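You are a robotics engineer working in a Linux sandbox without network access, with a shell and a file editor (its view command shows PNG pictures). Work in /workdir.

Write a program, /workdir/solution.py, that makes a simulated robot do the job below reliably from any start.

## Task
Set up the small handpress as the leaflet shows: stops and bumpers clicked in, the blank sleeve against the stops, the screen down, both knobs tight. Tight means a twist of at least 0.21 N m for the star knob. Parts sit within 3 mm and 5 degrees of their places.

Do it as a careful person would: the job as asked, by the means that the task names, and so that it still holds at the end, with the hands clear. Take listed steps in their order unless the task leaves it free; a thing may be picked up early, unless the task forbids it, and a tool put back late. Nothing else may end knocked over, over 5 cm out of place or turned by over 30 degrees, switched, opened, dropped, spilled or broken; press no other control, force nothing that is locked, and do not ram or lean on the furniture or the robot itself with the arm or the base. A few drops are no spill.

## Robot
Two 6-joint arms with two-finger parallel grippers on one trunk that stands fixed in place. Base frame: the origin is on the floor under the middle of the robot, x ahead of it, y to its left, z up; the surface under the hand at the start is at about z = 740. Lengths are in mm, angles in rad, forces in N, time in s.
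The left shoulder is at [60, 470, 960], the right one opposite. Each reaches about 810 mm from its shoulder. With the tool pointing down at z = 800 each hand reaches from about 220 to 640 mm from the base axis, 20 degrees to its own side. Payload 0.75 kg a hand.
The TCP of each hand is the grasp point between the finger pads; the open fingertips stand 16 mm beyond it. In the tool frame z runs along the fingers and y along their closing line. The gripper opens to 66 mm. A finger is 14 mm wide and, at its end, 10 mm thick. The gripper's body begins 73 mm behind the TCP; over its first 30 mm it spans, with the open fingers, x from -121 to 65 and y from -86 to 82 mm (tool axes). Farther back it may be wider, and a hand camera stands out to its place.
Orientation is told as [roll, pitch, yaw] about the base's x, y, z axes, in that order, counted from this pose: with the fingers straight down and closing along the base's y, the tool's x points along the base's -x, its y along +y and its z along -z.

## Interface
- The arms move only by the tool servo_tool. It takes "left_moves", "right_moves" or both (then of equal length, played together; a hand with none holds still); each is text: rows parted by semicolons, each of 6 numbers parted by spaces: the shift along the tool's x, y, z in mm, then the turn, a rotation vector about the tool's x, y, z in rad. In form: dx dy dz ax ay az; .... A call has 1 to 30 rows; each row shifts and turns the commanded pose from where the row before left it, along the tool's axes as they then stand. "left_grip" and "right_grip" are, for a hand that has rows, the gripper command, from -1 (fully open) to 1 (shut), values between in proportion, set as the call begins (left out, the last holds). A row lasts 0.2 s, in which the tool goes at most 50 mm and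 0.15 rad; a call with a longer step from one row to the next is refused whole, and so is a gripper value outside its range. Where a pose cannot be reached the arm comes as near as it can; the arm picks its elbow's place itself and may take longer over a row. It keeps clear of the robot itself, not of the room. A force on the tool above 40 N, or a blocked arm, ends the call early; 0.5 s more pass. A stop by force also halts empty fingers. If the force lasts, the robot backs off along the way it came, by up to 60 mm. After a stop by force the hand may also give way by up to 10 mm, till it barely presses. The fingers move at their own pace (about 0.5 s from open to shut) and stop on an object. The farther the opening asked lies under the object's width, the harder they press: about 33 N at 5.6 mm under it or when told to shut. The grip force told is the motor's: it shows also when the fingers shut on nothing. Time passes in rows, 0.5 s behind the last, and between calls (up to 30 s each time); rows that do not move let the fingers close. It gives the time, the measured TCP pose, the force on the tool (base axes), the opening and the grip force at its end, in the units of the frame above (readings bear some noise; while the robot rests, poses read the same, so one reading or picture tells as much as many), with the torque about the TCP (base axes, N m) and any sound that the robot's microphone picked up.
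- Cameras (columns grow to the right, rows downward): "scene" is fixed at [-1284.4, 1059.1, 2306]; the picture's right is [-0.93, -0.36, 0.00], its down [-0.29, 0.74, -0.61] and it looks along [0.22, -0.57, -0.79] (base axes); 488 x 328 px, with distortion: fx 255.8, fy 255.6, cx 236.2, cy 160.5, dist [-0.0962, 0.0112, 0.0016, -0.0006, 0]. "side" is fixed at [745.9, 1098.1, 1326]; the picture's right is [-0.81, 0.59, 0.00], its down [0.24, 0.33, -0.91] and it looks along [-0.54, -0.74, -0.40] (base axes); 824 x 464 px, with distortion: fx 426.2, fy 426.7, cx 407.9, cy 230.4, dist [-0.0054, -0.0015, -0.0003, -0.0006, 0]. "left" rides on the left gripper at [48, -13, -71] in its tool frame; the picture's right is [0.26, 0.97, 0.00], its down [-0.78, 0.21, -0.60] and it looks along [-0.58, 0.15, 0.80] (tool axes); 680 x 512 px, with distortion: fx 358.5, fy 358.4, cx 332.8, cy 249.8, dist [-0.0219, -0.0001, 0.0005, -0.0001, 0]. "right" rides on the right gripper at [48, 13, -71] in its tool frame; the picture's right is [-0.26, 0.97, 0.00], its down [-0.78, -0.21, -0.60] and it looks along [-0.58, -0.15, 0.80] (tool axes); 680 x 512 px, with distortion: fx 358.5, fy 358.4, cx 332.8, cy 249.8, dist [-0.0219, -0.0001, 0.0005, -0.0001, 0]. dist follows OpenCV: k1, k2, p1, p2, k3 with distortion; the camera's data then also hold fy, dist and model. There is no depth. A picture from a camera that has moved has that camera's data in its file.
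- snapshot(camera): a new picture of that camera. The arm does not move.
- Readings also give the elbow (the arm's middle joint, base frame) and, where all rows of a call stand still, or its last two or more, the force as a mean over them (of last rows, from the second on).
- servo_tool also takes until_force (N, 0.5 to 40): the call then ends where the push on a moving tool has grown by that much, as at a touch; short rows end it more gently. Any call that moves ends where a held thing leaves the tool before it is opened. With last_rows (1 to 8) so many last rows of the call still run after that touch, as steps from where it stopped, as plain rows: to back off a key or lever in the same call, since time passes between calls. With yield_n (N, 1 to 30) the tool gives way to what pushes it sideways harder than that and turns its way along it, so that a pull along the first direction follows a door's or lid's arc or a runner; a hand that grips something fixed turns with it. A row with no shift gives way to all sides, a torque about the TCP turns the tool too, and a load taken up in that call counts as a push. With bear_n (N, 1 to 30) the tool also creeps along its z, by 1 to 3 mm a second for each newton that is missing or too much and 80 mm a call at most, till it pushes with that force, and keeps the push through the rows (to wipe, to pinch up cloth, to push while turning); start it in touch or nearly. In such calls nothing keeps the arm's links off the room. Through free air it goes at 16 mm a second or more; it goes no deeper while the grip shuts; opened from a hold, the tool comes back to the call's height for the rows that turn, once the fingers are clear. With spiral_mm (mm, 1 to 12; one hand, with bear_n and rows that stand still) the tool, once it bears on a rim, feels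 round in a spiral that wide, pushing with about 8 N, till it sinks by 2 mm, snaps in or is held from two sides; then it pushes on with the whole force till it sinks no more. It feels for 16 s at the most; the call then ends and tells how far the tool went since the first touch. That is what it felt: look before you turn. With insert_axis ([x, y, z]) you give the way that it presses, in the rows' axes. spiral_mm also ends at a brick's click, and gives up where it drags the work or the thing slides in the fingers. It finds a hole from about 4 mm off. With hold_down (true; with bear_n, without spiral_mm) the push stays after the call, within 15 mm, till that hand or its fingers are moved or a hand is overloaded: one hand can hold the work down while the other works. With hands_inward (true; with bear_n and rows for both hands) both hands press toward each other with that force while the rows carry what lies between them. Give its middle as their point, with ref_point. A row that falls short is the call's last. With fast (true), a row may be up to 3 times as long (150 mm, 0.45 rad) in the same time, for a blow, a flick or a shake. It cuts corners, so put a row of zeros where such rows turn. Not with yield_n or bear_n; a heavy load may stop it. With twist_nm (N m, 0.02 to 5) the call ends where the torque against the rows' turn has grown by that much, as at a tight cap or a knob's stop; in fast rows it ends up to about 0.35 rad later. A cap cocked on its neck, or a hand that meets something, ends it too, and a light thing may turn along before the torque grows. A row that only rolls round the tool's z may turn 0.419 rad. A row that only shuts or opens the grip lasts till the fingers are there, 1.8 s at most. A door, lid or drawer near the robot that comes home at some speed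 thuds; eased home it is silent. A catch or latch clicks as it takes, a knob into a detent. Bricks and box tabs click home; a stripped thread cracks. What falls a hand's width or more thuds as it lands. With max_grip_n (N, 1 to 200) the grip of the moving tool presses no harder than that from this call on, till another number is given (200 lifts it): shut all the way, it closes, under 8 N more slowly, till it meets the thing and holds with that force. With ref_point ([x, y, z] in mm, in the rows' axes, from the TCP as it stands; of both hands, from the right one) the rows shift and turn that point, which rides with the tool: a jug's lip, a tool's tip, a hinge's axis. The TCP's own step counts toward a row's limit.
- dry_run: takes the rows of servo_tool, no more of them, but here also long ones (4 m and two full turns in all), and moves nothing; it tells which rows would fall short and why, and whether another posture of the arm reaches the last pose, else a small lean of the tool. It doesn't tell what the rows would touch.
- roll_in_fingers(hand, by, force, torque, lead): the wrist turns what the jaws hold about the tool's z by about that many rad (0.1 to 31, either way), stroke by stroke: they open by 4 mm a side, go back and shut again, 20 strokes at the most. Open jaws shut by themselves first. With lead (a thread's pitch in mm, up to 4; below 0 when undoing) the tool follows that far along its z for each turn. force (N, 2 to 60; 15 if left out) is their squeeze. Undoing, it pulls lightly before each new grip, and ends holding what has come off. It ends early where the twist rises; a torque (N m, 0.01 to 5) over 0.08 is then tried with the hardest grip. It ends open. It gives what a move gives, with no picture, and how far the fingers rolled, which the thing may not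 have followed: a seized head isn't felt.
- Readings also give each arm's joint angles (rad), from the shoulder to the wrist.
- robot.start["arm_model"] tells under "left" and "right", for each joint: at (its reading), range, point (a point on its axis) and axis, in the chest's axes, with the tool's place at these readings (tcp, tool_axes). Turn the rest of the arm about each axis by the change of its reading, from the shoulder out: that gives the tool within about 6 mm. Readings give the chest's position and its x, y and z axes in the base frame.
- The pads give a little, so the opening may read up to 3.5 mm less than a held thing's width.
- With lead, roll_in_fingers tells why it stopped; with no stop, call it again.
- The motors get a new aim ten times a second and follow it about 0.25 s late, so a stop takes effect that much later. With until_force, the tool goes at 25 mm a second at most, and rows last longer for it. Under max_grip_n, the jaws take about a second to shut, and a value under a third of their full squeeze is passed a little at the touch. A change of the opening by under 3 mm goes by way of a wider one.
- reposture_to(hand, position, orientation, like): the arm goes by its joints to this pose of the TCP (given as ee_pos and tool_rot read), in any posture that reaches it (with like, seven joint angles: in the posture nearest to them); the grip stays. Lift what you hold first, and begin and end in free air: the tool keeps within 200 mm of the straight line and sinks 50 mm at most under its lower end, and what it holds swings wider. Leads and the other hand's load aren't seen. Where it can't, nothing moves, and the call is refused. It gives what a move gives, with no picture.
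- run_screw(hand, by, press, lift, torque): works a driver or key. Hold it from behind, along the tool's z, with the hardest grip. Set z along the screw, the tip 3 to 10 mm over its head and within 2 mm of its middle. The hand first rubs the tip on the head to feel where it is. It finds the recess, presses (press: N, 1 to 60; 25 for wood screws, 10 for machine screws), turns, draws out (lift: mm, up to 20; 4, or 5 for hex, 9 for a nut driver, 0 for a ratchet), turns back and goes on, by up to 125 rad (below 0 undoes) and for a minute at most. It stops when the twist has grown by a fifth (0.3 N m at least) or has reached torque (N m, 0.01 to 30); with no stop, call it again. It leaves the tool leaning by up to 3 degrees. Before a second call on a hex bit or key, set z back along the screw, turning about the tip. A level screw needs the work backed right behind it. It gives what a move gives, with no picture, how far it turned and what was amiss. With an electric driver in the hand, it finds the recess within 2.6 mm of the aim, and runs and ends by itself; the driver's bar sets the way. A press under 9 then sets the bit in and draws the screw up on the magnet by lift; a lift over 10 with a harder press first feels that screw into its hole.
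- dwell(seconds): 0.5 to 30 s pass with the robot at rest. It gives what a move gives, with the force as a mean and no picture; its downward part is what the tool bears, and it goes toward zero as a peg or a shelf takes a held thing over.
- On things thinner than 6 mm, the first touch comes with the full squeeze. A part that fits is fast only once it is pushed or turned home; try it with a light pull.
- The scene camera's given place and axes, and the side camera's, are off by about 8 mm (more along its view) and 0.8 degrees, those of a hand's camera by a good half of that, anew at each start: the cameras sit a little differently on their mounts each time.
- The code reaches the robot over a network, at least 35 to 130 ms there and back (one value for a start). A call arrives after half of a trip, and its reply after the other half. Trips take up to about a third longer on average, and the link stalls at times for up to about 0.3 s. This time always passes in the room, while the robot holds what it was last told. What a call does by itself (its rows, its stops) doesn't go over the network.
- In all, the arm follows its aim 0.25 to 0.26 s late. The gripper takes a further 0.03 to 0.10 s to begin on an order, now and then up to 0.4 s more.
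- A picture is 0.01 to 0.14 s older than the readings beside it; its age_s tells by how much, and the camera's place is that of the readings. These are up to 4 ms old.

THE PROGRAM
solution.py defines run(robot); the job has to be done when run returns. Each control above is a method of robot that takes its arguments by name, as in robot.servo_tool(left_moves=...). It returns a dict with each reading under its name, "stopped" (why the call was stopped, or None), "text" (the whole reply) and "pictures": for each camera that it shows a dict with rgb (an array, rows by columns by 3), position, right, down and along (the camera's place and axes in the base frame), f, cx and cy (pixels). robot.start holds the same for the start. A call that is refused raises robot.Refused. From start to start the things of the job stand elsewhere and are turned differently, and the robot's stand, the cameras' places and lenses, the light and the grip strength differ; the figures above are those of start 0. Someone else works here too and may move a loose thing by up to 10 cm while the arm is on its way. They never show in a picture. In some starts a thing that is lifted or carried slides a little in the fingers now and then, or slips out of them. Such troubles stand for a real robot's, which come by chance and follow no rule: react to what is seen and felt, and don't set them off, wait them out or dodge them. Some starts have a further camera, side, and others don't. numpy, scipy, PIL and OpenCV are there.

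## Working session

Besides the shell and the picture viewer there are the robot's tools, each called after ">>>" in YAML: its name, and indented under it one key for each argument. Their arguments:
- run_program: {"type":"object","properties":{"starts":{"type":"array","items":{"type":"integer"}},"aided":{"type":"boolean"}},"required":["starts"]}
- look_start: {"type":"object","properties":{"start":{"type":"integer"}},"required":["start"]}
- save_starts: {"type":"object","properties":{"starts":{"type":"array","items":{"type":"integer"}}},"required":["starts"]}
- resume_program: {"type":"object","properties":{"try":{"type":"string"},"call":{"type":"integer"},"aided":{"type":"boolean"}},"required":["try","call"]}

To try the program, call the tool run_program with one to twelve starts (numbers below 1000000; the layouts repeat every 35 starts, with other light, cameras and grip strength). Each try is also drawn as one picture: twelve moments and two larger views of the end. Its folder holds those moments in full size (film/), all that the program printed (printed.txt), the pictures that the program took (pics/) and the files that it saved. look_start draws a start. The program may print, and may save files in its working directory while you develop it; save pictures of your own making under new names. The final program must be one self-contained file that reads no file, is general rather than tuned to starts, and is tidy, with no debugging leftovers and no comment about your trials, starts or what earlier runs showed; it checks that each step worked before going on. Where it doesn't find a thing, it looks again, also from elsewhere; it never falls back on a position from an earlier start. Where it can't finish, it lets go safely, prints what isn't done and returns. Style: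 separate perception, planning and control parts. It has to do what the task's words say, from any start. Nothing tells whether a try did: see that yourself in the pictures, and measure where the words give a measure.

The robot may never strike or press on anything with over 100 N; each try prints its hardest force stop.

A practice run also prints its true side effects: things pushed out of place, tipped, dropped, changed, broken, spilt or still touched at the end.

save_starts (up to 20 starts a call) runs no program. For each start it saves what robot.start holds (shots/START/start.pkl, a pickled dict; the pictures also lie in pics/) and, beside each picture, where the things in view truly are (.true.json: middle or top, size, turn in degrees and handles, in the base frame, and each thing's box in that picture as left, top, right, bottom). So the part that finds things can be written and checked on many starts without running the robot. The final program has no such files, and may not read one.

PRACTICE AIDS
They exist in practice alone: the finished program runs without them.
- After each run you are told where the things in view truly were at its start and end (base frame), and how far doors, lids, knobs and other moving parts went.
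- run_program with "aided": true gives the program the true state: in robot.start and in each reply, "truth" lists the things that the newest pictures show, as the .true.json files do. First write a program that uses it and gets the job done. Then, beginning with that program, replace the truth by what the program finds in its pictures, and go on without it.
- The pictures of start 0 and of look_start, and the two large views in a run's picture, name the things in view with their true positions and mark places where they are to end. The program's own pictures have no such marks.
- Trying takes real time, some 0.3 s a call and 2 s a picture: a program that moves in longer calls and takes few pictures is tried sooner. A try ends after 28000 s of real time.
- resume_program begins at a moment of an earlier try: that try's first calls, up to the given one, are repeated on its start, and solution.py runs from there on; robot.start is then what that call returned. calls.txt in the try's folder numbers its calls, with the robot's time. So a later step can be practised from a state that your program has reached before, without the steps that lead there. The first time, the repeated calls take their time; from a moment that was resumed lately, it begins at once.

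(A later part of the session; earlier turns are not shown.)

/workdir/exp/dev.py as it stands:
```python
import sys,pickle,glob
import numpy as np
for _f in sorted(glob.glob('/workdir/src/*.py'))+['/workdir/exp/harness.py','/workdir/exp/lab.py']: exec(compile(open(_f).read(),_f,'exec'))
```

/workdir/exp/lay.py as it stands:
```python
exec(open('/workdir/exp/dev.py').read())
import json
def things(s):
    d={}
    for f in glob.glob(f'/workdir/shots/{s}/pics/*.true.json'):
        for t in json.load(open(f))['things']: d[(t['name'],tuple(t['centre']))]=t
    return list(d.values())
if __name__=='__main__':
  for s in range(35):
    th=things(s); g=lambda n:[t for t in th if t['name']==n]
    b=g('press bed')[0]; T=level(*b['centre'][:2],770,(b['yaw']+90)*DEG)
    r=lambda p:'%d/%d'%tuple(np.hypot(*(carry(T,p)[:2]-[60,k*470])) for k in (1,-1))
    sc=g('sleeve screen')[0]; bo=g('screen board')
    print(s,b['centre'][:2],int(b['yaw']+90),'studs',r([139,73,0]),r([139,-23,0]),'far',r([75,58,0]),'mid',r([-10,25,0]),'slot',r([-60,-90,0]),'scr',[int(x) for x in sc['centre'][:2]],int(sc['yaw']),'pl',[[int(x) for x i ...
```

>>> run_program:
  starts: [22,24,25,26,27,28,30,31,32,33,34]

```text
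start 22: the program ran to its end; ended at 32 s after 32 calls; force stops 0; side effects: none; picture: runs/052_start22/film.png
truly, at the start (base frame, mm): press bed middle [472.0, -50.0, 761.0], turned -90.0 degrees; glass platen middle [478.0, 172.0, 762.0], turned -92.0 degrees; blank sleeve middle [480.0, -464.0, 759.0], turned 2.0 degrees; sleeve screen middle [483.0, 311.0, 768.0], turned -92.0 degrees; clamp jaw middle [493.0, -260.0, 762.0], turned -179.0 degrees; clamp jaw middle [620.0, -255.0, 752.0], turned 85.0 degrees; small squeegee middle [602.0, -348.0, 787.0], turned -88.0 degrees; register stop middle [271.0, -224.0, 746.0], turned 101.0 degrees; register stop middle [397.0, -214.0, 746.0], turned 142.0 degrees; register stop middle [467.0, -200.0, 746.0], turned 94.0 degrees; screen bumper middle [516.0, -195.0, 747.0], turned -103.0 degrees; screen bumper middle [566.0, -286.0, 758.0], turned -152.0 degrees; star knob middle [323.0, -304.0, 759.0], turned -57.0 degrees; star knob middle [317.0, -371.0, 759.0], turned 25.0 degrees; screen hinge middle [614.0, -25.0, 775.0], turned to -0.0 degrees (shut 0.0, open 65.0); screen board middle [481.0, 269.0, 749.0], turned -92.0 degrees
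truly, at the end (base frame, mm): press bed middle [472.0, -50.0, 761.0], turned -90.0 degrees; glass platen middle [478.0, 172.0, 762.0], turned -92.0 degrees; blank sleeve middle [480.0, -464.0, 759.0], turned 2.0 degrees; sleeve screen middle [483.0, 311.0, 768.0], turned -92.0 degrees; clamp jaw middle [493.0, -260.0, 762.0], turned -179.0 degrees; clamp jaw middle [620.0, -255.0, 752.0], turned 85.0 degrees; small squeegee middle [602.0, -348.0, 787.0], turned -88.0 degrees; register stop middle [271.0, -224.0, 746.0], turned 101.0 degrees; register stop middle [397.0, -214.0, 746.0], turned 142.0 degrees; register stop middle [467.0, -200.0, 746.0], turned 94.0 degrees; screen bumper middle [566.0, -286.0, 758.0], turned -152.0 degrees; star knob middle [323.0, -304.0, 759.0], turned -57.0 degrees; star knob middle [317.0, -371.0, 759.0], turned 25.0 degrees; fittings board middle [477.0, -367.0, 754.0], turned -88.0 degrees; green t-shirt middle [498.0, 587.0, 766.0]; screen board middle [481.0, 269.0, 749.0], turned -92.0 degrees
truly, parts that move: screen hinge turns from 0 (shut) to 65 (open) degrees: -0 at the start, -0 to -0 on the way, -0 at the end

start 24: the program ran to its end; ended at 30 s after 32 calls; force stops 0; side effects: none; picture: runs/052_start24/film.png
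truly, at the start (base frame, mm): press bed middle [522.0, -50.0, 761.0], turned -90.0 degrees; glass platen middle [507.0, 150.0, 762.0], turned -91.0 degrees; blank sleeve middle [517.0, -460.0, 759.0], turned 1.0 degrees; sleeve screen middle [535.0, 322.0, 768.0], turned -83.0 degrees; clamp jaw middle [507.0, -541.0, 744.0], turned 94.0 degrees; clamp jaw middle [356.0, -390.0, 752.0], turned 172.0 degrees; small squeegee middle [639.0, -345.0, 787.0], turned -89.0 degrees; register stop middle [480.0, -294.0, 754.0], turned 114.0 degrees; register stop middle [511.0, -198.0, 746.0], turned -24.0 degrees; screen bumper middle [529.0, -210.0, 747.0], turned -164.0 degrees; star knob middle [408.0, -321.0, 759.0], turned 92.0 degrees; star knob middle [465.0, -342.0, 759.0], turned 11.0 degrees; fittings board middle [515.0, -363.0, 754.0], turned -89.0 degrees; screen board middle [509.0, 247.0, 749.0], turned -91.0 degrees; screen hinge middle [664.0, -25.0, 775.0], turned to -0.0 degrees (shut 0.0, open 65.0)
truly, at the end (base frame, mm): press bed middle [522.0, -50.0, 761.0], turned -90.0 degrees; glass platen middle [507.0, 150.0, 762.0], turned -91.0 degrees; blank sleeve middle [517.0, -460.0, 759.0], turned 1.0 degrees; sleeve screen middle [535.0, 322.0, 768.0], turned -83.0 degrees; clamp jaw middle [507.0, -541.0, 744.0], turned 94.0 degrees; clamp jaw middle [356.0, -390.0, 752.0], turned 172.0 degrees; small squeegee middle [639.0, -345.0, 787.0], turned -89.0 degrees; screen bumper middle [529.0, -210.0, 747.0], turned -164.0 degrees; star knob middle [408.0, -321.0, 759.0], turned 92.0 degrees; star knob middle [465.0, -342.0, 759.0], turned 11.0 degrees; fittings board middle [515.0, -363.0, 754.0], turned -89.0 degrees; screen board middle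 [509.0, 247.0, 749.0], turned -91.0 degrees; green t-shirt middle [548.0, 588.0, 766.0]
truly, parts that move: screen hinge turns from 0 (shut) to 65 (open) degrees: -0 at the start, -0 to -0 on the way, -0 at the end

start 25: the program ran to its end; ended at 31 s after 32 calls; force stops 0; side effects: none; picture: runs/052_start25/film.png
truly, at the start (base frame, mm): press bed middle [472.0, 0.0, 761.0], turned -90.0 degrees; glass platen middle [467.0, 216.0, 762.0], turned -90.0 degrees; blank sleeve middle [462.0, -407.0, 759.0], turned 0.0 degrees; sleeve screen middle [485.0, 404.0, 768.0], turned -94.0 degrees; clamp jaw middle [667.0, -306.0, 744.0], turned -106.0 degrees; clamp jaw middle [492.0, -335.0, 760.0], turned -90.0 degrees; small squeegee middle [587.0, -295.0, 787.0], turned -90.0 degrees; register stop middle [302.0, -248.0, 754.0], turned 147.0 degrees; register stop middle [390.0, -185.0, 754.0], turned -14.0 degrees; register stop middle [469.0, -156.0, 746.0], turned 30.0 degrees; screen bumper middle [482.0, -205.0, 761.0], turned -90.0 degrees; screen bumper middle [586.0, -209.0, 755.0], turned 33.0 degrees; star knob middle [377.0, -265.0, 759.0], turned -90.0 degrees; star knob middle [433.0, -285.0, 759.0], turned -129.0 degrees; fittings board middle [462.0, -310.0, 754.0], turned -90.0 degrees; screen hinge middle [614.0, 25.0, 775.0], turned to -0.0 degrees (shut 0.0, open 65.0)
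truly, at the end (base frame, mm): press bed middle [472.0, 0.0, 761.0], turned -90.0 degrees; glass platen middle [467.0, 216.0, 762.0], turned -90.0 degrees; blank sleeve middle [462.0, -407.0, 759.0], turned 0.0 degrees; sleeve screen middle [485.0, 404.0, 768.0], turned -94.0 degrees; clamp jaw middle [667.0, -306.0, 744.0], turned -106.0 degrees; clamp jaw middle [492.0, -335.0, 760.0], turned -90.0 degrees; small squeegee middle [587.0, -295.0, 787.0], turned -90.0 degrees; star knob middle [377.0, -265.0, 759.0], turned -90.0 degrees; star knob middle [433.0, -285.0, 759.0], turned -129.0 degrees; screen board middle [467.0, 313.0, 749.0], turned -90.0 degrees; fittings board middle [462.0, -310.0, 754.0], turned -90.0 degrees; green t-shirt middle [498.0, 637.0, 766.0]
truly, parts that move: screen hinge turns from 0 (shut) to 65 (open) degrees: -0 at the start, -0 to -0 on the way, -0 at the end

start 26: the program ran to its end; ended at 31 s after 32 calls; force stops 0; side effects: none; picture: runs/052_start26/film.png
truly, at the start (base frame, mm): press bed middle [472.0, 0.0, 761.0], turned -90.0 degrees; glass platen middle [488.0, 242.0, 762.0], turned -86.0 degrees; blank sleeve middle [440.0, -431.0, 759.0], turned -4.0 degrees; sleeve screen middle [478.0, 381.0, 768.0], turned -86.0 degrees; clamp jaw middle [474.0, -368.0, 760.0], turned 77.0 degrees; clamp jaw middle [644.0, -307.0, 748.0], turned -147.0 degrees; small squeegee middle [573.0, -329.0, 787.0], turned -94.0 degrees; register stop middle [344.0, -163.0, 746.0], turned 24.0 degrees; register stop middle [376.0, -223.0, 760.0], turned -94.0 degrees; register stop middle [388.0, -160.0, 746.0], turned 10.0 degrees; screen bumper middle [487.0, -161.0, 747.0], turned 105.0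 degrees; screen bumper middle [521.0, -255.0, 755.0], turned -80.0 degrees; star knob middle [366.0, -283.0, 759.0], turned -94.0 degrees; star knob middle [390.0, -340.0, 759.0], turned -34.0 degrees; fittings board middle [448.0, -334.0, 754.0], turned -94.0 degrees; screen board middle [481.0, 339.0, 749.0], turned -86.0 degrees
truly, at the end (base frame, mm): press bed middle [472.0, 0.0, 761.0], turned -90.0 degrees; glass platen middle [488.0, 242.0, 762.0], turned -86.0 degrees; blank sleeve middle [440.0, -431.0, 759.0], turned -4.0 degrees; sleeve screen middle [478.0, 381.0, 768.0], turned -86.0 degrees; clamp jaw middle [474.0, -368.0, 760.0], turned 77.0 degrees; clamp jaw middle [644.0, -307.0, 748.0], turned -147.0 degrees; small squeegee middle [573.0, -329.0, 787.0], turned -94.0 degrees; star knob middle [366.0, -283.0, 759.0], turned -94.0 degrees; star knob middle [390.0, -340.0, 759.0], turned -34.0 degrees; fittings board middle [448.0, -334.0, 754.0], turned -94.0 degrees; screen board middle [481.0, 339.0, 749.0], turned -86.0 degrees; green t-shirt middle [498.0, 637.0, 766.0]
truly, parts that move: screen hinge turns from 0 (shut) to 65 (open) degrees: -0 at the start, -0 to -0 on the way, -0 at the end

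start 27: the program ran to its end; ended at 29 s after 32 calls; force stops 0; side effects: none; picture: runs/052_start27/film.png
truly, at the start (base frame, mm): press bed middle [472.0, 0.0, 761.0], turned -90.0 degrees; glass platen middle [442.0, 225.0, 762.0], turned -94.0 degrees; blank sleeve middle [453.0, -417.0, 759.0], turned 2.0 degrees; sleeve screen middle [452.0, 363.0, 768.0], turned -94.0 degrees; clamp jaw middle [621.0, -307.0, 748.0], turned -70.0 degrees; clamp jaw middle [389.0, -480.0, 744.0], turned -117.0 degrees; small squeegee middle [574.0, -301.0, 787.0], turned -88.0 degrees; register stop middle [399.0, -153.0, 746.0], turned -8.0 degrees; register stop middle [459.0, -172.0, 746.0], turned 130.0 degrees; screen bumper middle [496.0, -172.0, 747.0], turned 141.0 degrees; star knob middle [363.0, -278.0, 759.0], turned -88.0 degrees; star knob middle [336.0, -333.0, 759.0], turned 126.0 degrees; fittings board middle [450.0, -320.0, 754.0], turned -88.0 degrees; screen board middle [449.0, 321.0, 749.0], turned -94.0 degrees; screen hinge middle [614.0, 25.0, 775.0], turned to -0.0 degrees (shut 0.0, open 65.0)
truly, at the end (base frame, mm): press bed middle [472.0, 0.0, 761.0], turned -90.0 degrees; glass platen middle [442.0, 225.0, 762.0], turned -94.0 degrees; blank sleeve middle [453.0, -417.0, 759.0], turned 2.0 degrees; sleeve screen middle [452.0, 363.0, 768.0], turned -94.0 degrees; clamp jaw middle [621.0, -307.0, 748.0], turned -70.0 degrees; clamp jaw middle [389.0, -480.0, 744.0], turned -117.0 degrees; small squeegee middle [574.0, -301.0, 787.0], turned -88.0 degrees; star knob middle [363.0, -278.0, 759.0], turned -88.0 degrees; star knob middle [336.0, -333.0, 759.0], turned 126.0 degrees; screen board middle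 [449.0, 321.0, 749.0], turned -94.0 degrees; fittings board middle [450.0, -320.0, 754.0], turned -88.0 degrees; green t-shirt middle [498.0, 637.0, 766.0]
truly, parts that move: screen hinge turns from 0 (shut) to 65 (open) degrees: -0 at the start, -0 to -0 on the way, -0 at the end

start 28: the program ran to its end; ended at 29 s after 32 calls; force stops 0; side effects: none; picture: runs/052_start28/film.png
truly, at the start (base frame, mm): press bed middle [472.0, 0.0, 761.0], turned -90.0 degrees; glass platen middle [474.0, 233.0, 762.0], turned -86.0 degrees; blank sleeve middle [462.0, -407.0, 759.0], turned 0.0 degrees; sleeve screen middle [465.0, 372.0, 768.0], turned -86.0 degrees; clamp jaw middle [461.0, -271.0, 758.0], turned 111.0 degrees; clamp jaw middle [403.0, -493.0, 744.0], turned -18.0 degrees; small squeegee middle [587.0, -295.0, 787.0], turned -90.0 degrees; register stop middle [305.0, -165.0, 746.0], turned 123.0 degrees; register stop middle [394.0, -149.0, 746.0], turned 172.0 degrees; register stop middle [452.0, -157.0, 746.0], turned -52.0 degrees; screen bumper middle [502.0, -144.0, 747.0], turned 179.0 degrees; screen bumper middle [532.0, -141.0, 747.0], turned -18.0 degrees; star knob middle [322.0, -230.0, 759.0], turned -24.0 degrees; star knob middle [377.0, -333.0, 759.0], turned -90.0 degrees; fittings board middle [462.0, -310.0, 754.0], turned -90.0 degrees; screen hinge middle [614.0, 25.0, 775.0], turned to -0.0 degrees (shut 0.0, open 65.0)
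truly, at the end (base frame, mm): press bed middle [472.0, 0.0, 761.0], turned -90.0 degrees; glass platen middle [474.0, 233.0, 762.0], turned -86.0 degrees; blank sleeve middle [462.0, -407.0, 759.0], turned 0.0 degrees; sleeve screen middle [465.0, 372.0, 768.0], turned -86.0 degrees; clamp jaw middle [461.0, -271.0, 758.0], turned 111.0 degrees; clamp jaw middle [403.0, -493.0, 744.0], turned -18.0 degrees; small squeegee middle [587.0, -295.0, 787.0], turned -90.0 degrees; star knob middle [322.0, -230.0, 759.0], turned -24.0 degrees; star knob middle [377.0, -333.0, 759.0], turned -90.0 degrees; screen board middle [467.0, 330.0, 749.0], turned -86.0 degrees; fittings board middle [462.0, -310.0, 754.0], turned -90.0 degrees; green t-shirt middle [498.0, 637.0, 766.0]
truly, parts that move: screen hinge turns from 0 (shut) to 65 (open) degrees: -0 at the start, -0 to -0 on the way, -0 at the end

start 30: the program ran to its end; ended at 31 s after 34 calls; force stops 0; side effects: none; picture: runs/052_start30/film.png
truly, at the start (base frame, mm): press bed middle [472.0, 50.0, 761.0], turned -90.0 degrees; glass platen middle [464.0, 288.0, 762.0], turned -86.0 degrees; blank sleeve middle [482.0, -356.0, 759.0], turned 0.0 degrees; sleeve screen middle [453.0, 426.0, 768.0], turned -86.0 degrees; clamp jaw middle [448.0, -441.0, 744.0], turned 21.0 degrees; clamp jaw middle [645.0, -332.0, 752.0], turned 167.0 degrees; small squeegee middle [607.0, -243.0, 787.0], turned -90.0 degrees; register stop middle [285.0, -150.0, 746.0], turned 20.0 degrees; register stop middle [407.0, -96.0, 746.0], turned 24.0 degrees; register stop middle [451.0, -154.0, 760.0], turned -90.0 degrees; screen bumper middle [502.0, -114.0, 747.0], turned -136.0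 degrees; screen bumper middle [551.0, -154.0, 761.0], turned -90.0 degrees; star knob middle [411.0, -202.0, 759.0], turned 136.0 degrees; star knob middle [397.0, -282.0, 759.0], turned -90.0 degrees; fittings board middle [482.0, -259.0, 754.0], turned -90.0 degrees; screen hinge middle [614.0, 75.0, 775.0], turned to -0.0 degrees (shut 0.0, open 65.0)
truly, at the end (base frame, mm): press bed middle [472.0, 50.0, 761.0], turned -90.0 degrees; glass platen middle [464.0, 288.0, 762.0], turned -86.0 degrees; blank sleeve middle [482.0, -356.0, 759.0], turned 0.0 degrees; sleeve screen middle [453.0, 426.0, 768.0], turned -86.0 degrees; clamp jaw middle [448.0, -441.0, 744.0], turned 21.0 degrees; clamp jaw middle [645.0, -332.0, 752.0], turned 167.0 degrees; small squeegee middle [607.0, -243.0, 787.0], turned -90.0 degrees; star knob middle [411.0, -202.0, 759.0], turned 136.0 degrees; star knob middle [397.0, -282.0, 759.0], turned -90.0 degrees; screen board middle [457.0, 385.0, 749.0], turned -86.0 degrees; fittings board middle [482.0, -259.0, 754.0], turned -90.0 degrees; green t-shirt middle [498.0, 687.0, 766.0]
truly, parts that move: screen hinge turns from 0 (shut) to 65 (open) degrees: -0 at the start, -0 to -0 on the way, -0 at the end

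start 31: the program ran to its end; ended at 34 s after 34 calls; force stops 0; side effects: none; picture: runs/052_start31/film.png
truly, at the start (base frame, mm): press bed middle [472.0, 50.0, 761.0], turned -90.0 degrees; glass platen middle [462.0, 263.0, 762.0], turned -90.0 degrees; blank sleeve middle [469.0, -374.0, 759.0], turned -3.0 degrees; sleeve screen middle [462.0, 402.0, 768.0], turned -90.0 degrees; clamp jaw middle [330.0, -275.0, 752.0], turned -38.0 degrees; clamp jaw middle [659.0, -270.0, 748.0], turned -134.0 degrees; small squeegee middle [600.0, -268.0, 787.0], turned -93.0 degrees; register stop middle [371.0, -100.0, 746.0], turned -113.0 degrees; register stop middle [345.0, -112.0, 746.0], turned -5.0 degrees; register stop middle [419.0, -106.0, 746.0], turned 149.0 degrees; screen bumper middle [570.0, -145.0, 747.0], turned 25.0 degrees; star knob middle [409.0, -225.0, 759.0], turned -2.0 degrees; star knob middle [388.0, -296.0, 759.0], turned -93.0 degrees; fittings board middle [474.0, -277.0, 754.0], turned -93.0 degrees; screen hinge middle [614.0, 75.0, 775.0], turned to -0.0 degrees (shut 0.0, open 65.0); screen board middle [462.0, 360.0, 749.0], turned -90.0 degrees
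truly, at the end (base frame, mm): press bed middle [472.0, 50.0, 761.0], turned -90.0 degrees; glass platen middle [462.0, 263.0, 762.0], turned -90.0 degrees; blank sleeve middle [469.0, -374.0, 759.0], turned -3.0 degrees; sleeve screen middle [462.0, 402.0, 768.0], turned -90.0 degrees; clamp jaw middle [330.0, -275.0, 752.0], turned -38.0 degrees; clamp jaw middle [659.0, -270.0, 748.0], turned -134.0 degrees; small squeegee middle [600.0, -268.0, 787.0], turned -93.0 degrees; star knob middle [409.0, -225.0, 759.0], turned -2.0 degrees; star knob middle [388.0, -296.0, 759.0], turned -93.0 degrees; screen board middle [462.0, 360.0, 749.0], turned -90.0 degrees; fittings board middle [474.0, -277.0, 754.0], turned -93.0 degrees; green t-shirt middle [498.0, 688.0, 766.0]
truly, parts that move: screen hinge turns from 0 (shut) to 65 (open) degrees: -0 at the start, -0 to -0 on the way, -0 at the end

start 32: the program ran to its end; ended at 32 s after 32 calls; force stops 0; side effects: none; picture: runs/052_start32/film.png
truly, at the start (base frame, mm): press bed middle [472.0, -100.0, 761.0], turned -90.0 degrees; glass platen middle [473.0, 131.0, 762.0], turned -83.0 degrees; blank sleeve middle [462.0, -507.0, 759.0], turned 0.0 degrees; sleeve screen middle [457.0, 269.0, 768.0], turned -83.0 degrees; clamp jaw middle [441.0, -428.0, 752.0], turned -99.0 degrees; clamp jaw middle [637.0, -379.0, 751.0], turned -168.0 degrees; small squeegee middle [587.0, -395.0, 787.0], turned -90.0 degrees; register stop middle [305.0, -309.0, 754.0], turned -72.0 degrees; register stop middle [317.0, -255.0, 746.0], turned -33.0 degrees; register stop middle [447.0, -269.0, 746.0], turned 3.0 degrees; screen bumper middle [482.0, -305.0, 761.0], turned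 -90.0 degrees; screen bumper middle [563.0, -289.0, 755.0], turned 64.0 degrees; star knob middle [377.0, -365.0, 759.0], turned -90.0 degrees; star knob middle [377.0, -433.0, 759.0], turned -90.0 degrees; fittings board middle [462.0, -410.0, 754.0], turned -90.0 degrees; screen board middle [462.0, 227.0, 749.0], turned -83.0 degrees
truly, at the end (base frame, mm): press bed middle [472.0, -100.0, 761.0], turned -90.0 degrees; glass platen middle [473.0, 131.0, 762.0], turned -83.0 degrees; blank sleeve middle [462.0, -507.0, 759.0], turned 0.0 degrees; sleeve screen middle [457.0, 269.0, 768.0], turned -83.0 degrees; clamp jaw middle [441.0, -428.0, 752.0], turned -99.0 degrees; clamp jaw middle [637.0, -379.0, 751.0], turned -168.0 degrees; small squeegee middle [587.0, -395.0, 787.0], turned -90.0 degrees; register stop middle [447.0, -269.0, 746.0], turned 3.0 degrees; star knob middle [377.0, -365.0, 759.0], turned -90.0 degrees; star knob middle [377.0, -433.0, 759.0], turned -90.0 degrees; fittings board middle [462.0, -410.0, 754.0], turned -90.0 degrees; green t-shirt middle [498.0, 537.0, 766.0]; screen board middle [462.0, 227.0, 749.0], turned -83.0 degrees
truly, parts that move: screen hinge turns from 0 (shut) to 65 (open) degrees: -0 at the start, -0 to -0 on the way, -0 at the end

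start 33: the program ran to its end; ended at 29 s after 32 calls; force stops 0; side effects: none; picture: runs/052_start33/film.png
truly, at the start (base frame, mm): press bed middle [472.0, -50.0, 761.0], turned -90.0 degrees; glass platen middle [479.0, 156.0, 762.0], turned -93.0 degrees; blank sleeve middle [467.0, -461.0, 759.0], turned 1.0 degrees; sleeve screen middle [507.0, 316.0, 768.0], turned 79.0 degrees; clamp jaw middle [635.0, -367.0, 748.0], turned 91.0 degrees; clamp jaw middle [300.0, -215.0, 747.0], turned -85.0 degrees; small squeegee middle [591.0, -347.0, 787.0], turned -89.0 degrees; register stop middle [267.0, -284.0, 746.0], turned 94.0 degrees; register stop middle [384.0, -260.0, 760.0], turned -89.0 degrees; register stop middle [413.0, -202.0, 746.0], turned -136.0 degrees; screen bumper middle [490.0, -223.0, 747.0], turned -115.0 degrees; screen bumper middle [553.0, -217.0, 747.0], turned -63.0 degrees; star knob middle [380.0, -320.0, 759.0], turned -89.0 degrees; star knob middle [303.0, -399.0, 759.0], turned -124.0 degrees; fittings board middle [466.0, -364.0, 754.0], turned -89.0 degrees; screen board middle [484.0, 253.0, 749.0], turned -93.0 degrees
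truly, at the end (base frame, mm): press bed middle [472.0, -50.0, 761.0], turned -90.0 degrees; glass platen middle [479.0, 156.0, 762.0], turned -93.0 degrees; blank sleeve middle [467.0, -461.0, 759.0], turned 1.0 degrees; sleeve screen middle [507.0, 316.0, 768.0], turned 79.0 degrees; clamp jaw middle [635.0, -367.0, 748.0], turned 91.0 degrees; clamp jaw middle [300.0, -215.0, 747.0], turned -85.0 degrees; small squeegee middle [591.0, -347.0, 787.0], turned -89.0 degrees; register stop middle [267.0, -284.0, 746.0], turned 94.0 degrees; register stop middle [384.0, -260.0, 760.0], turned -89.0 degrees; screen bumper middle [490.0, -223.0, 747.0], turned -115.0 degrees; screen bumper middle [553.0, -217.0, 747.0], turned -63.0 degrees; star knob middle [380.0, -320.0, 759.0], turned -89.0 degrees; star knob middle [303.0, -399.0, 759.0], turned -124.0 degrees; fittings board middle [466.0, -364.0, 754.0], turned -89.0 degrees; green t-shirt middle [498.0, 587.0, 766.0]; screen board middle [484.0, 253.0, 749.0], turned -93.0 degrees
truly, parts that move: screen hinge turns from 0 (shut) to 65 (open) degrees: -0 at the start, -0 to -0 on the way, -0 at the end

start 34: the program ran to its end; ended at 32 s after 32 calls; force stops 0; side effects: none; picture: runs/052_start34/film.png
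truly, at the start (base frame, mm): press bed middle [472.0, 0.0, 761.0], turned -90.0 degrees; glass platen middle [482.0, 214.0, 762.0], turned -93.0 degrees; blank sleeve middle [462.0, -407.0, 759.0], turned 0.0 degrees; sleeve screen middle [491.0, 353.0, 768.0], turned -93.0 degrees; clamp jaw middle [533.0, -280.0, 752.0], turned 0.0 degrees; clamp jaw middle [660.0, -352.0, 744.0], turned -73.0 degrees; small squeegee middle [587.0, -295.0, 787.0], turned -90.0 degrees; register stop middle [382.0, -205.0, 760.0], turned -90.0 degrees; register stop middle [435.0, -182.0, 754.0], turned 156.0 degrees; screen bumper middle [482.0, -205.0, 761.0], turned -90.0 degrees; screen bumper middle [552.0, -170.0, 747.0], turned 108.0 degrees; star knob middle [321.0, -302.0, 759.0], turned 142.0 degrees; star knob middle [395.0, -319.0, 759.0], turned 138.0 degrees; fittings board middle [462.0, -310.0, 754.0], turned -90.0 degrees; screen hinge middle [614.0, 25.0, 775.0], turned to -0.0 degrees (shut 0.0, open 65.0); screen board middle [488.0, 311.0, 749.0], turned -93.0 degrees
truly, at the end (base frame, mm): press bed middle [472.0, 0.0, 761.0], turned -90.0 degrees; glass platen middle [482.0, 214.0, 762.0], turned -93.0 degrees; blank sleeve middle [462.0, -407.0, 759.0], turned 0.0 degrees; sleeve screen middle [491.0, 353.0, 768.0], turned -93.0 degrees; clamp jaw middle [533.0, -280.0, 752.0], turned 0.0 degrees; clamp jaw middle [660.0, -352.0, 744.0], turned -73.0 degrees; small squeegee middle [587.0, -295.0, 787.0], turned -90.0 degrees; star knob middle [321.0, -302.0, 759.0], turned 142.0 degrees; star knob middle [395.0, -319.0, 759.0], turned 138.0 degrees; fittings board middle [462.0, -310.0, 754.0], turned -90.0 degrees; screen board middle [488.0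, 311.0, 749.0], turned -93.0 degrees; green t-shirt middle [498.0, 637.0, 766.0]
truly, parts that move: screen hinge turns from 0 (shut) to 65 (open) degrees: -0 at the start, -0 to -0 on the way, -0 at the end
```

```bash
cd /workdir; cat v/d0.txt v/d1.txt; pgrep -f f5.py
```

```text
0 [] | be 84 13 sc 83 pl 73 38 sl 82 27 sq 63 21 tr 69 43 bo 78 34 kn 82 79 26 ja 82 69 46 st 71 71 67 17 bu 86 73 22 56s 339MB
1 [] | be 83 17 sc 90 pl 77 sl 85 35 sq 64 28 tr 71 bo 84 28 kn 83 81 28 ja 72 64 50 st 82 79 66 26 bu 78 78 30 58s 342MB
12 [] | be 84 sc 95 pl 76 38 sl 80 46 sq 61 36 tr 71 bo 85 18 kn 80 77 24 ja 71 71 48 st 72 71 70 34 bu 85 74 26 69s 342MB
16 [] | be 80 sc 88 pl 76 37 sl 79 29 sq 61 19 tr 72 bo 85 21 kn 81 78 29 ja 70 68 54 st 72 68 66 20 bu 82 82 31 59s 344MB
4 [] | be 81 13 sc 87 pl 86 sl 85 28 sq 65 23 tr 74 27 bo 84 00 kn 85 80 30 ja 85 82 36 st 72 69 65 25 bu 84 73 28 56s 347MB
5 [] | be 83 sc 93 pl 77 sl 85 34 sq 62 20 tr 72 bo 84 28 kn 84 83 27 ja 75 71 37 st 73 70 68 38 bu 86 79 25 55s 350MB
17 [] | be 86 14 sc 94 pl 79 13 sl 77 24 sq 62 25 tr 69 54 bo 86 00 kn 79 75 25 ja 75 69 41 st 73 70 68 26 bu 82 72 51 55s 338MB
23 [] | be 87 12 sc 91 pl 78 20 sl 84 33 sq 60 26 tr 71 bo 88 25 kn 86 85 26 ja 76 71 39 st 75 75 66 14 bu 83 76 37 60s 339MB
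29 [] | be 85 12 sc 91 pl 75 14 sl 74 26 sq 58 21 tr 67 bo 81 20 kn 83 78 26 ja 74 68 39 st 74 71 64 17 bu 85 76 36 62s 343MB
7 [] | be 86 15 sc 89 pl 80 sl 81 43 sq 64 18 tr 70 45 bo 81 24 kn 82 79 25 ja 70 65 41 st 69 69 69 30 bu 84 81 30 58s 345MB
8 [] | be 86 sc 89 pl 75 sl 83 47 sq 62 19 tr 71 49 bo 77 kn 84 82 28 ja 84 83 23 st 72 67 63 34 bu 72 72 26 55s 350MB
15 [] | be 85 sc 87 pl 73 39 sl 84 23 sq 62 27 tr 72 bo 85 00 kn 81 81 22 ja 76 74 38 st 76 74 67 19 bu 78 67 27 59s 354MB
```

```bash
cd /workdir; ls; wc -l src/*; cat build.sh; ls scenes; ls runs | tail -40; cat exp/f5.py
```

```text
build.sh
cal
crop.py
ed.py
exp
lg.sh
mont.py
pall.sh
pics
runs
sb.sh
scenes
shots
solution.py
src
src_ctx8
start0
tr.sh
v
    32 src/00_head.py
   163 src/10_geometry.py
   108 src/20_shapes.py
    34 src/21_hand.py
   179 src/22_parts.py
   177 src/30_view.py
   174 src/31_calib.py
   155 src/33_find.py
   173 src/35_scene.py
   516 src/40_planning.py
   237 src/50_control.py
   192 src/52_moves.py
   102 src/53_scout.py
   193 src/54_hands.py
   314 src/56_fitting.py
   165 src/60_job.py
  2914 total
#!/bin/bash
cd /workdir
if [ -z "$1" ]; then cat src/*.py > solution.py; else cat src/*.py exp/harness.py exp/lab.py > solution.py; echo "CK=$(python3 -c "import sys;print(repr(sys.argv[1:]))" "${@:2}")" >> solution.py; cat $1 >> solution.py; fi
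python3 -m py_compile solution.py && rm -rf __pycache__
0.pkl
1.pkl
12.pkl
15.pkl
16.pkl
17.pkl
23.pkl
29.pkl
4.pkl
5.pkl
7.pkl
8.pkl
046_start0
046_start1
046_start12
046_start16
046_start17
046_start23
046_start29
046_start7
047_start7
048_start35
048_start36
048_start42
048_start51
048_start58
048_start64
049_start64
050_start64
051_start10
051_start11
051_start13
051_start14
051_start18
051_start19
051_start2
051_start20
051_start21
051_start3
051_start6
051_start9
052_start22
052_start24
052_start25
052_start26
052_start27
052_start28
052_start30
052_start31
052_start32
052_start33
052_start34
exec(open('/workdir/exp/dev.py').read())
import re,resource,os
exec(open('/workdir/exp/lay.py').read().split('\n',1)[1].split('if __name')[0])
L=[]; log=lambda *a:L.append(' '.join(map(str,a)))
for f in sys.argv[1:]:
    n=int(f.split('start')[1])%35
    views,truth=undump('/workdir/runs/%s/survey.pkl'%f); t0=time.process_time(); L.clear()
    eyes=list(dict.fromkeys(v.eye for v in views))
    for e in eyes: e.told_mount=getattr(e,'told_mount',e.mount)
    S=Scene(); sc=Scout(types.SimpleNamespace(arms=[types.SimpleNamespace(eye=e) for e in eyes]),None,S)
    try: sc.calibrate(views)
    except Failure as e: print(n,'FAIL',e,L); continue
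    miss=S.take_stock(Relief(views,*WORKSPACE)); os.makedirs('/workdir/scenes',exist_ok=True); dump(S,'/workdir/scenes/%d.pkl'%n)
    th=truth_things(things(n)); W=S.bed.pose@inverse([t for t in th if t.kind is BED][0].pose); out=[]
    for t in S.things:
        c=[W@o.pose for o in th if o.kind is t.kind]
        if not c: continue
        T=min(c,key=lambda T:gap(T,t.pose)); ok=gap(t.pose,T)<3.5 and (t.kind.alike(T,t.pose) or not t.kind.fold) and abs(tilt_of(T)-tilt_of(t.pose))<.1
        if not ok and (gap(t.pose,T)<30 or len(c)==len(S.all(t.kind))): out.append('%s!(%s d%.0f t%.0f/%.0f)'%(t.kind.name,t.place.round(),gap(t.pose,T),tilt_of(t.pose)/DEG,tilt_of(T)/DEG))
    print(n,[k.name for k in miss],*out,'|',*[l.split()[1][:2]+' '+' '.join(x[2:] for x in re.findall(r'-?0\.\d\d(?= \[)',l)) for l in L if 'search' in l],'%.0fs'%(time.process_time()-t0),'%.0fMB'%(resource.getrusage(resource.RUSAGE_SELF).ru_maxrss/1e3),flush=True)
    for l in L:
        if any('search '+k.name in l for k in miss): print(n,l)
    del views
```

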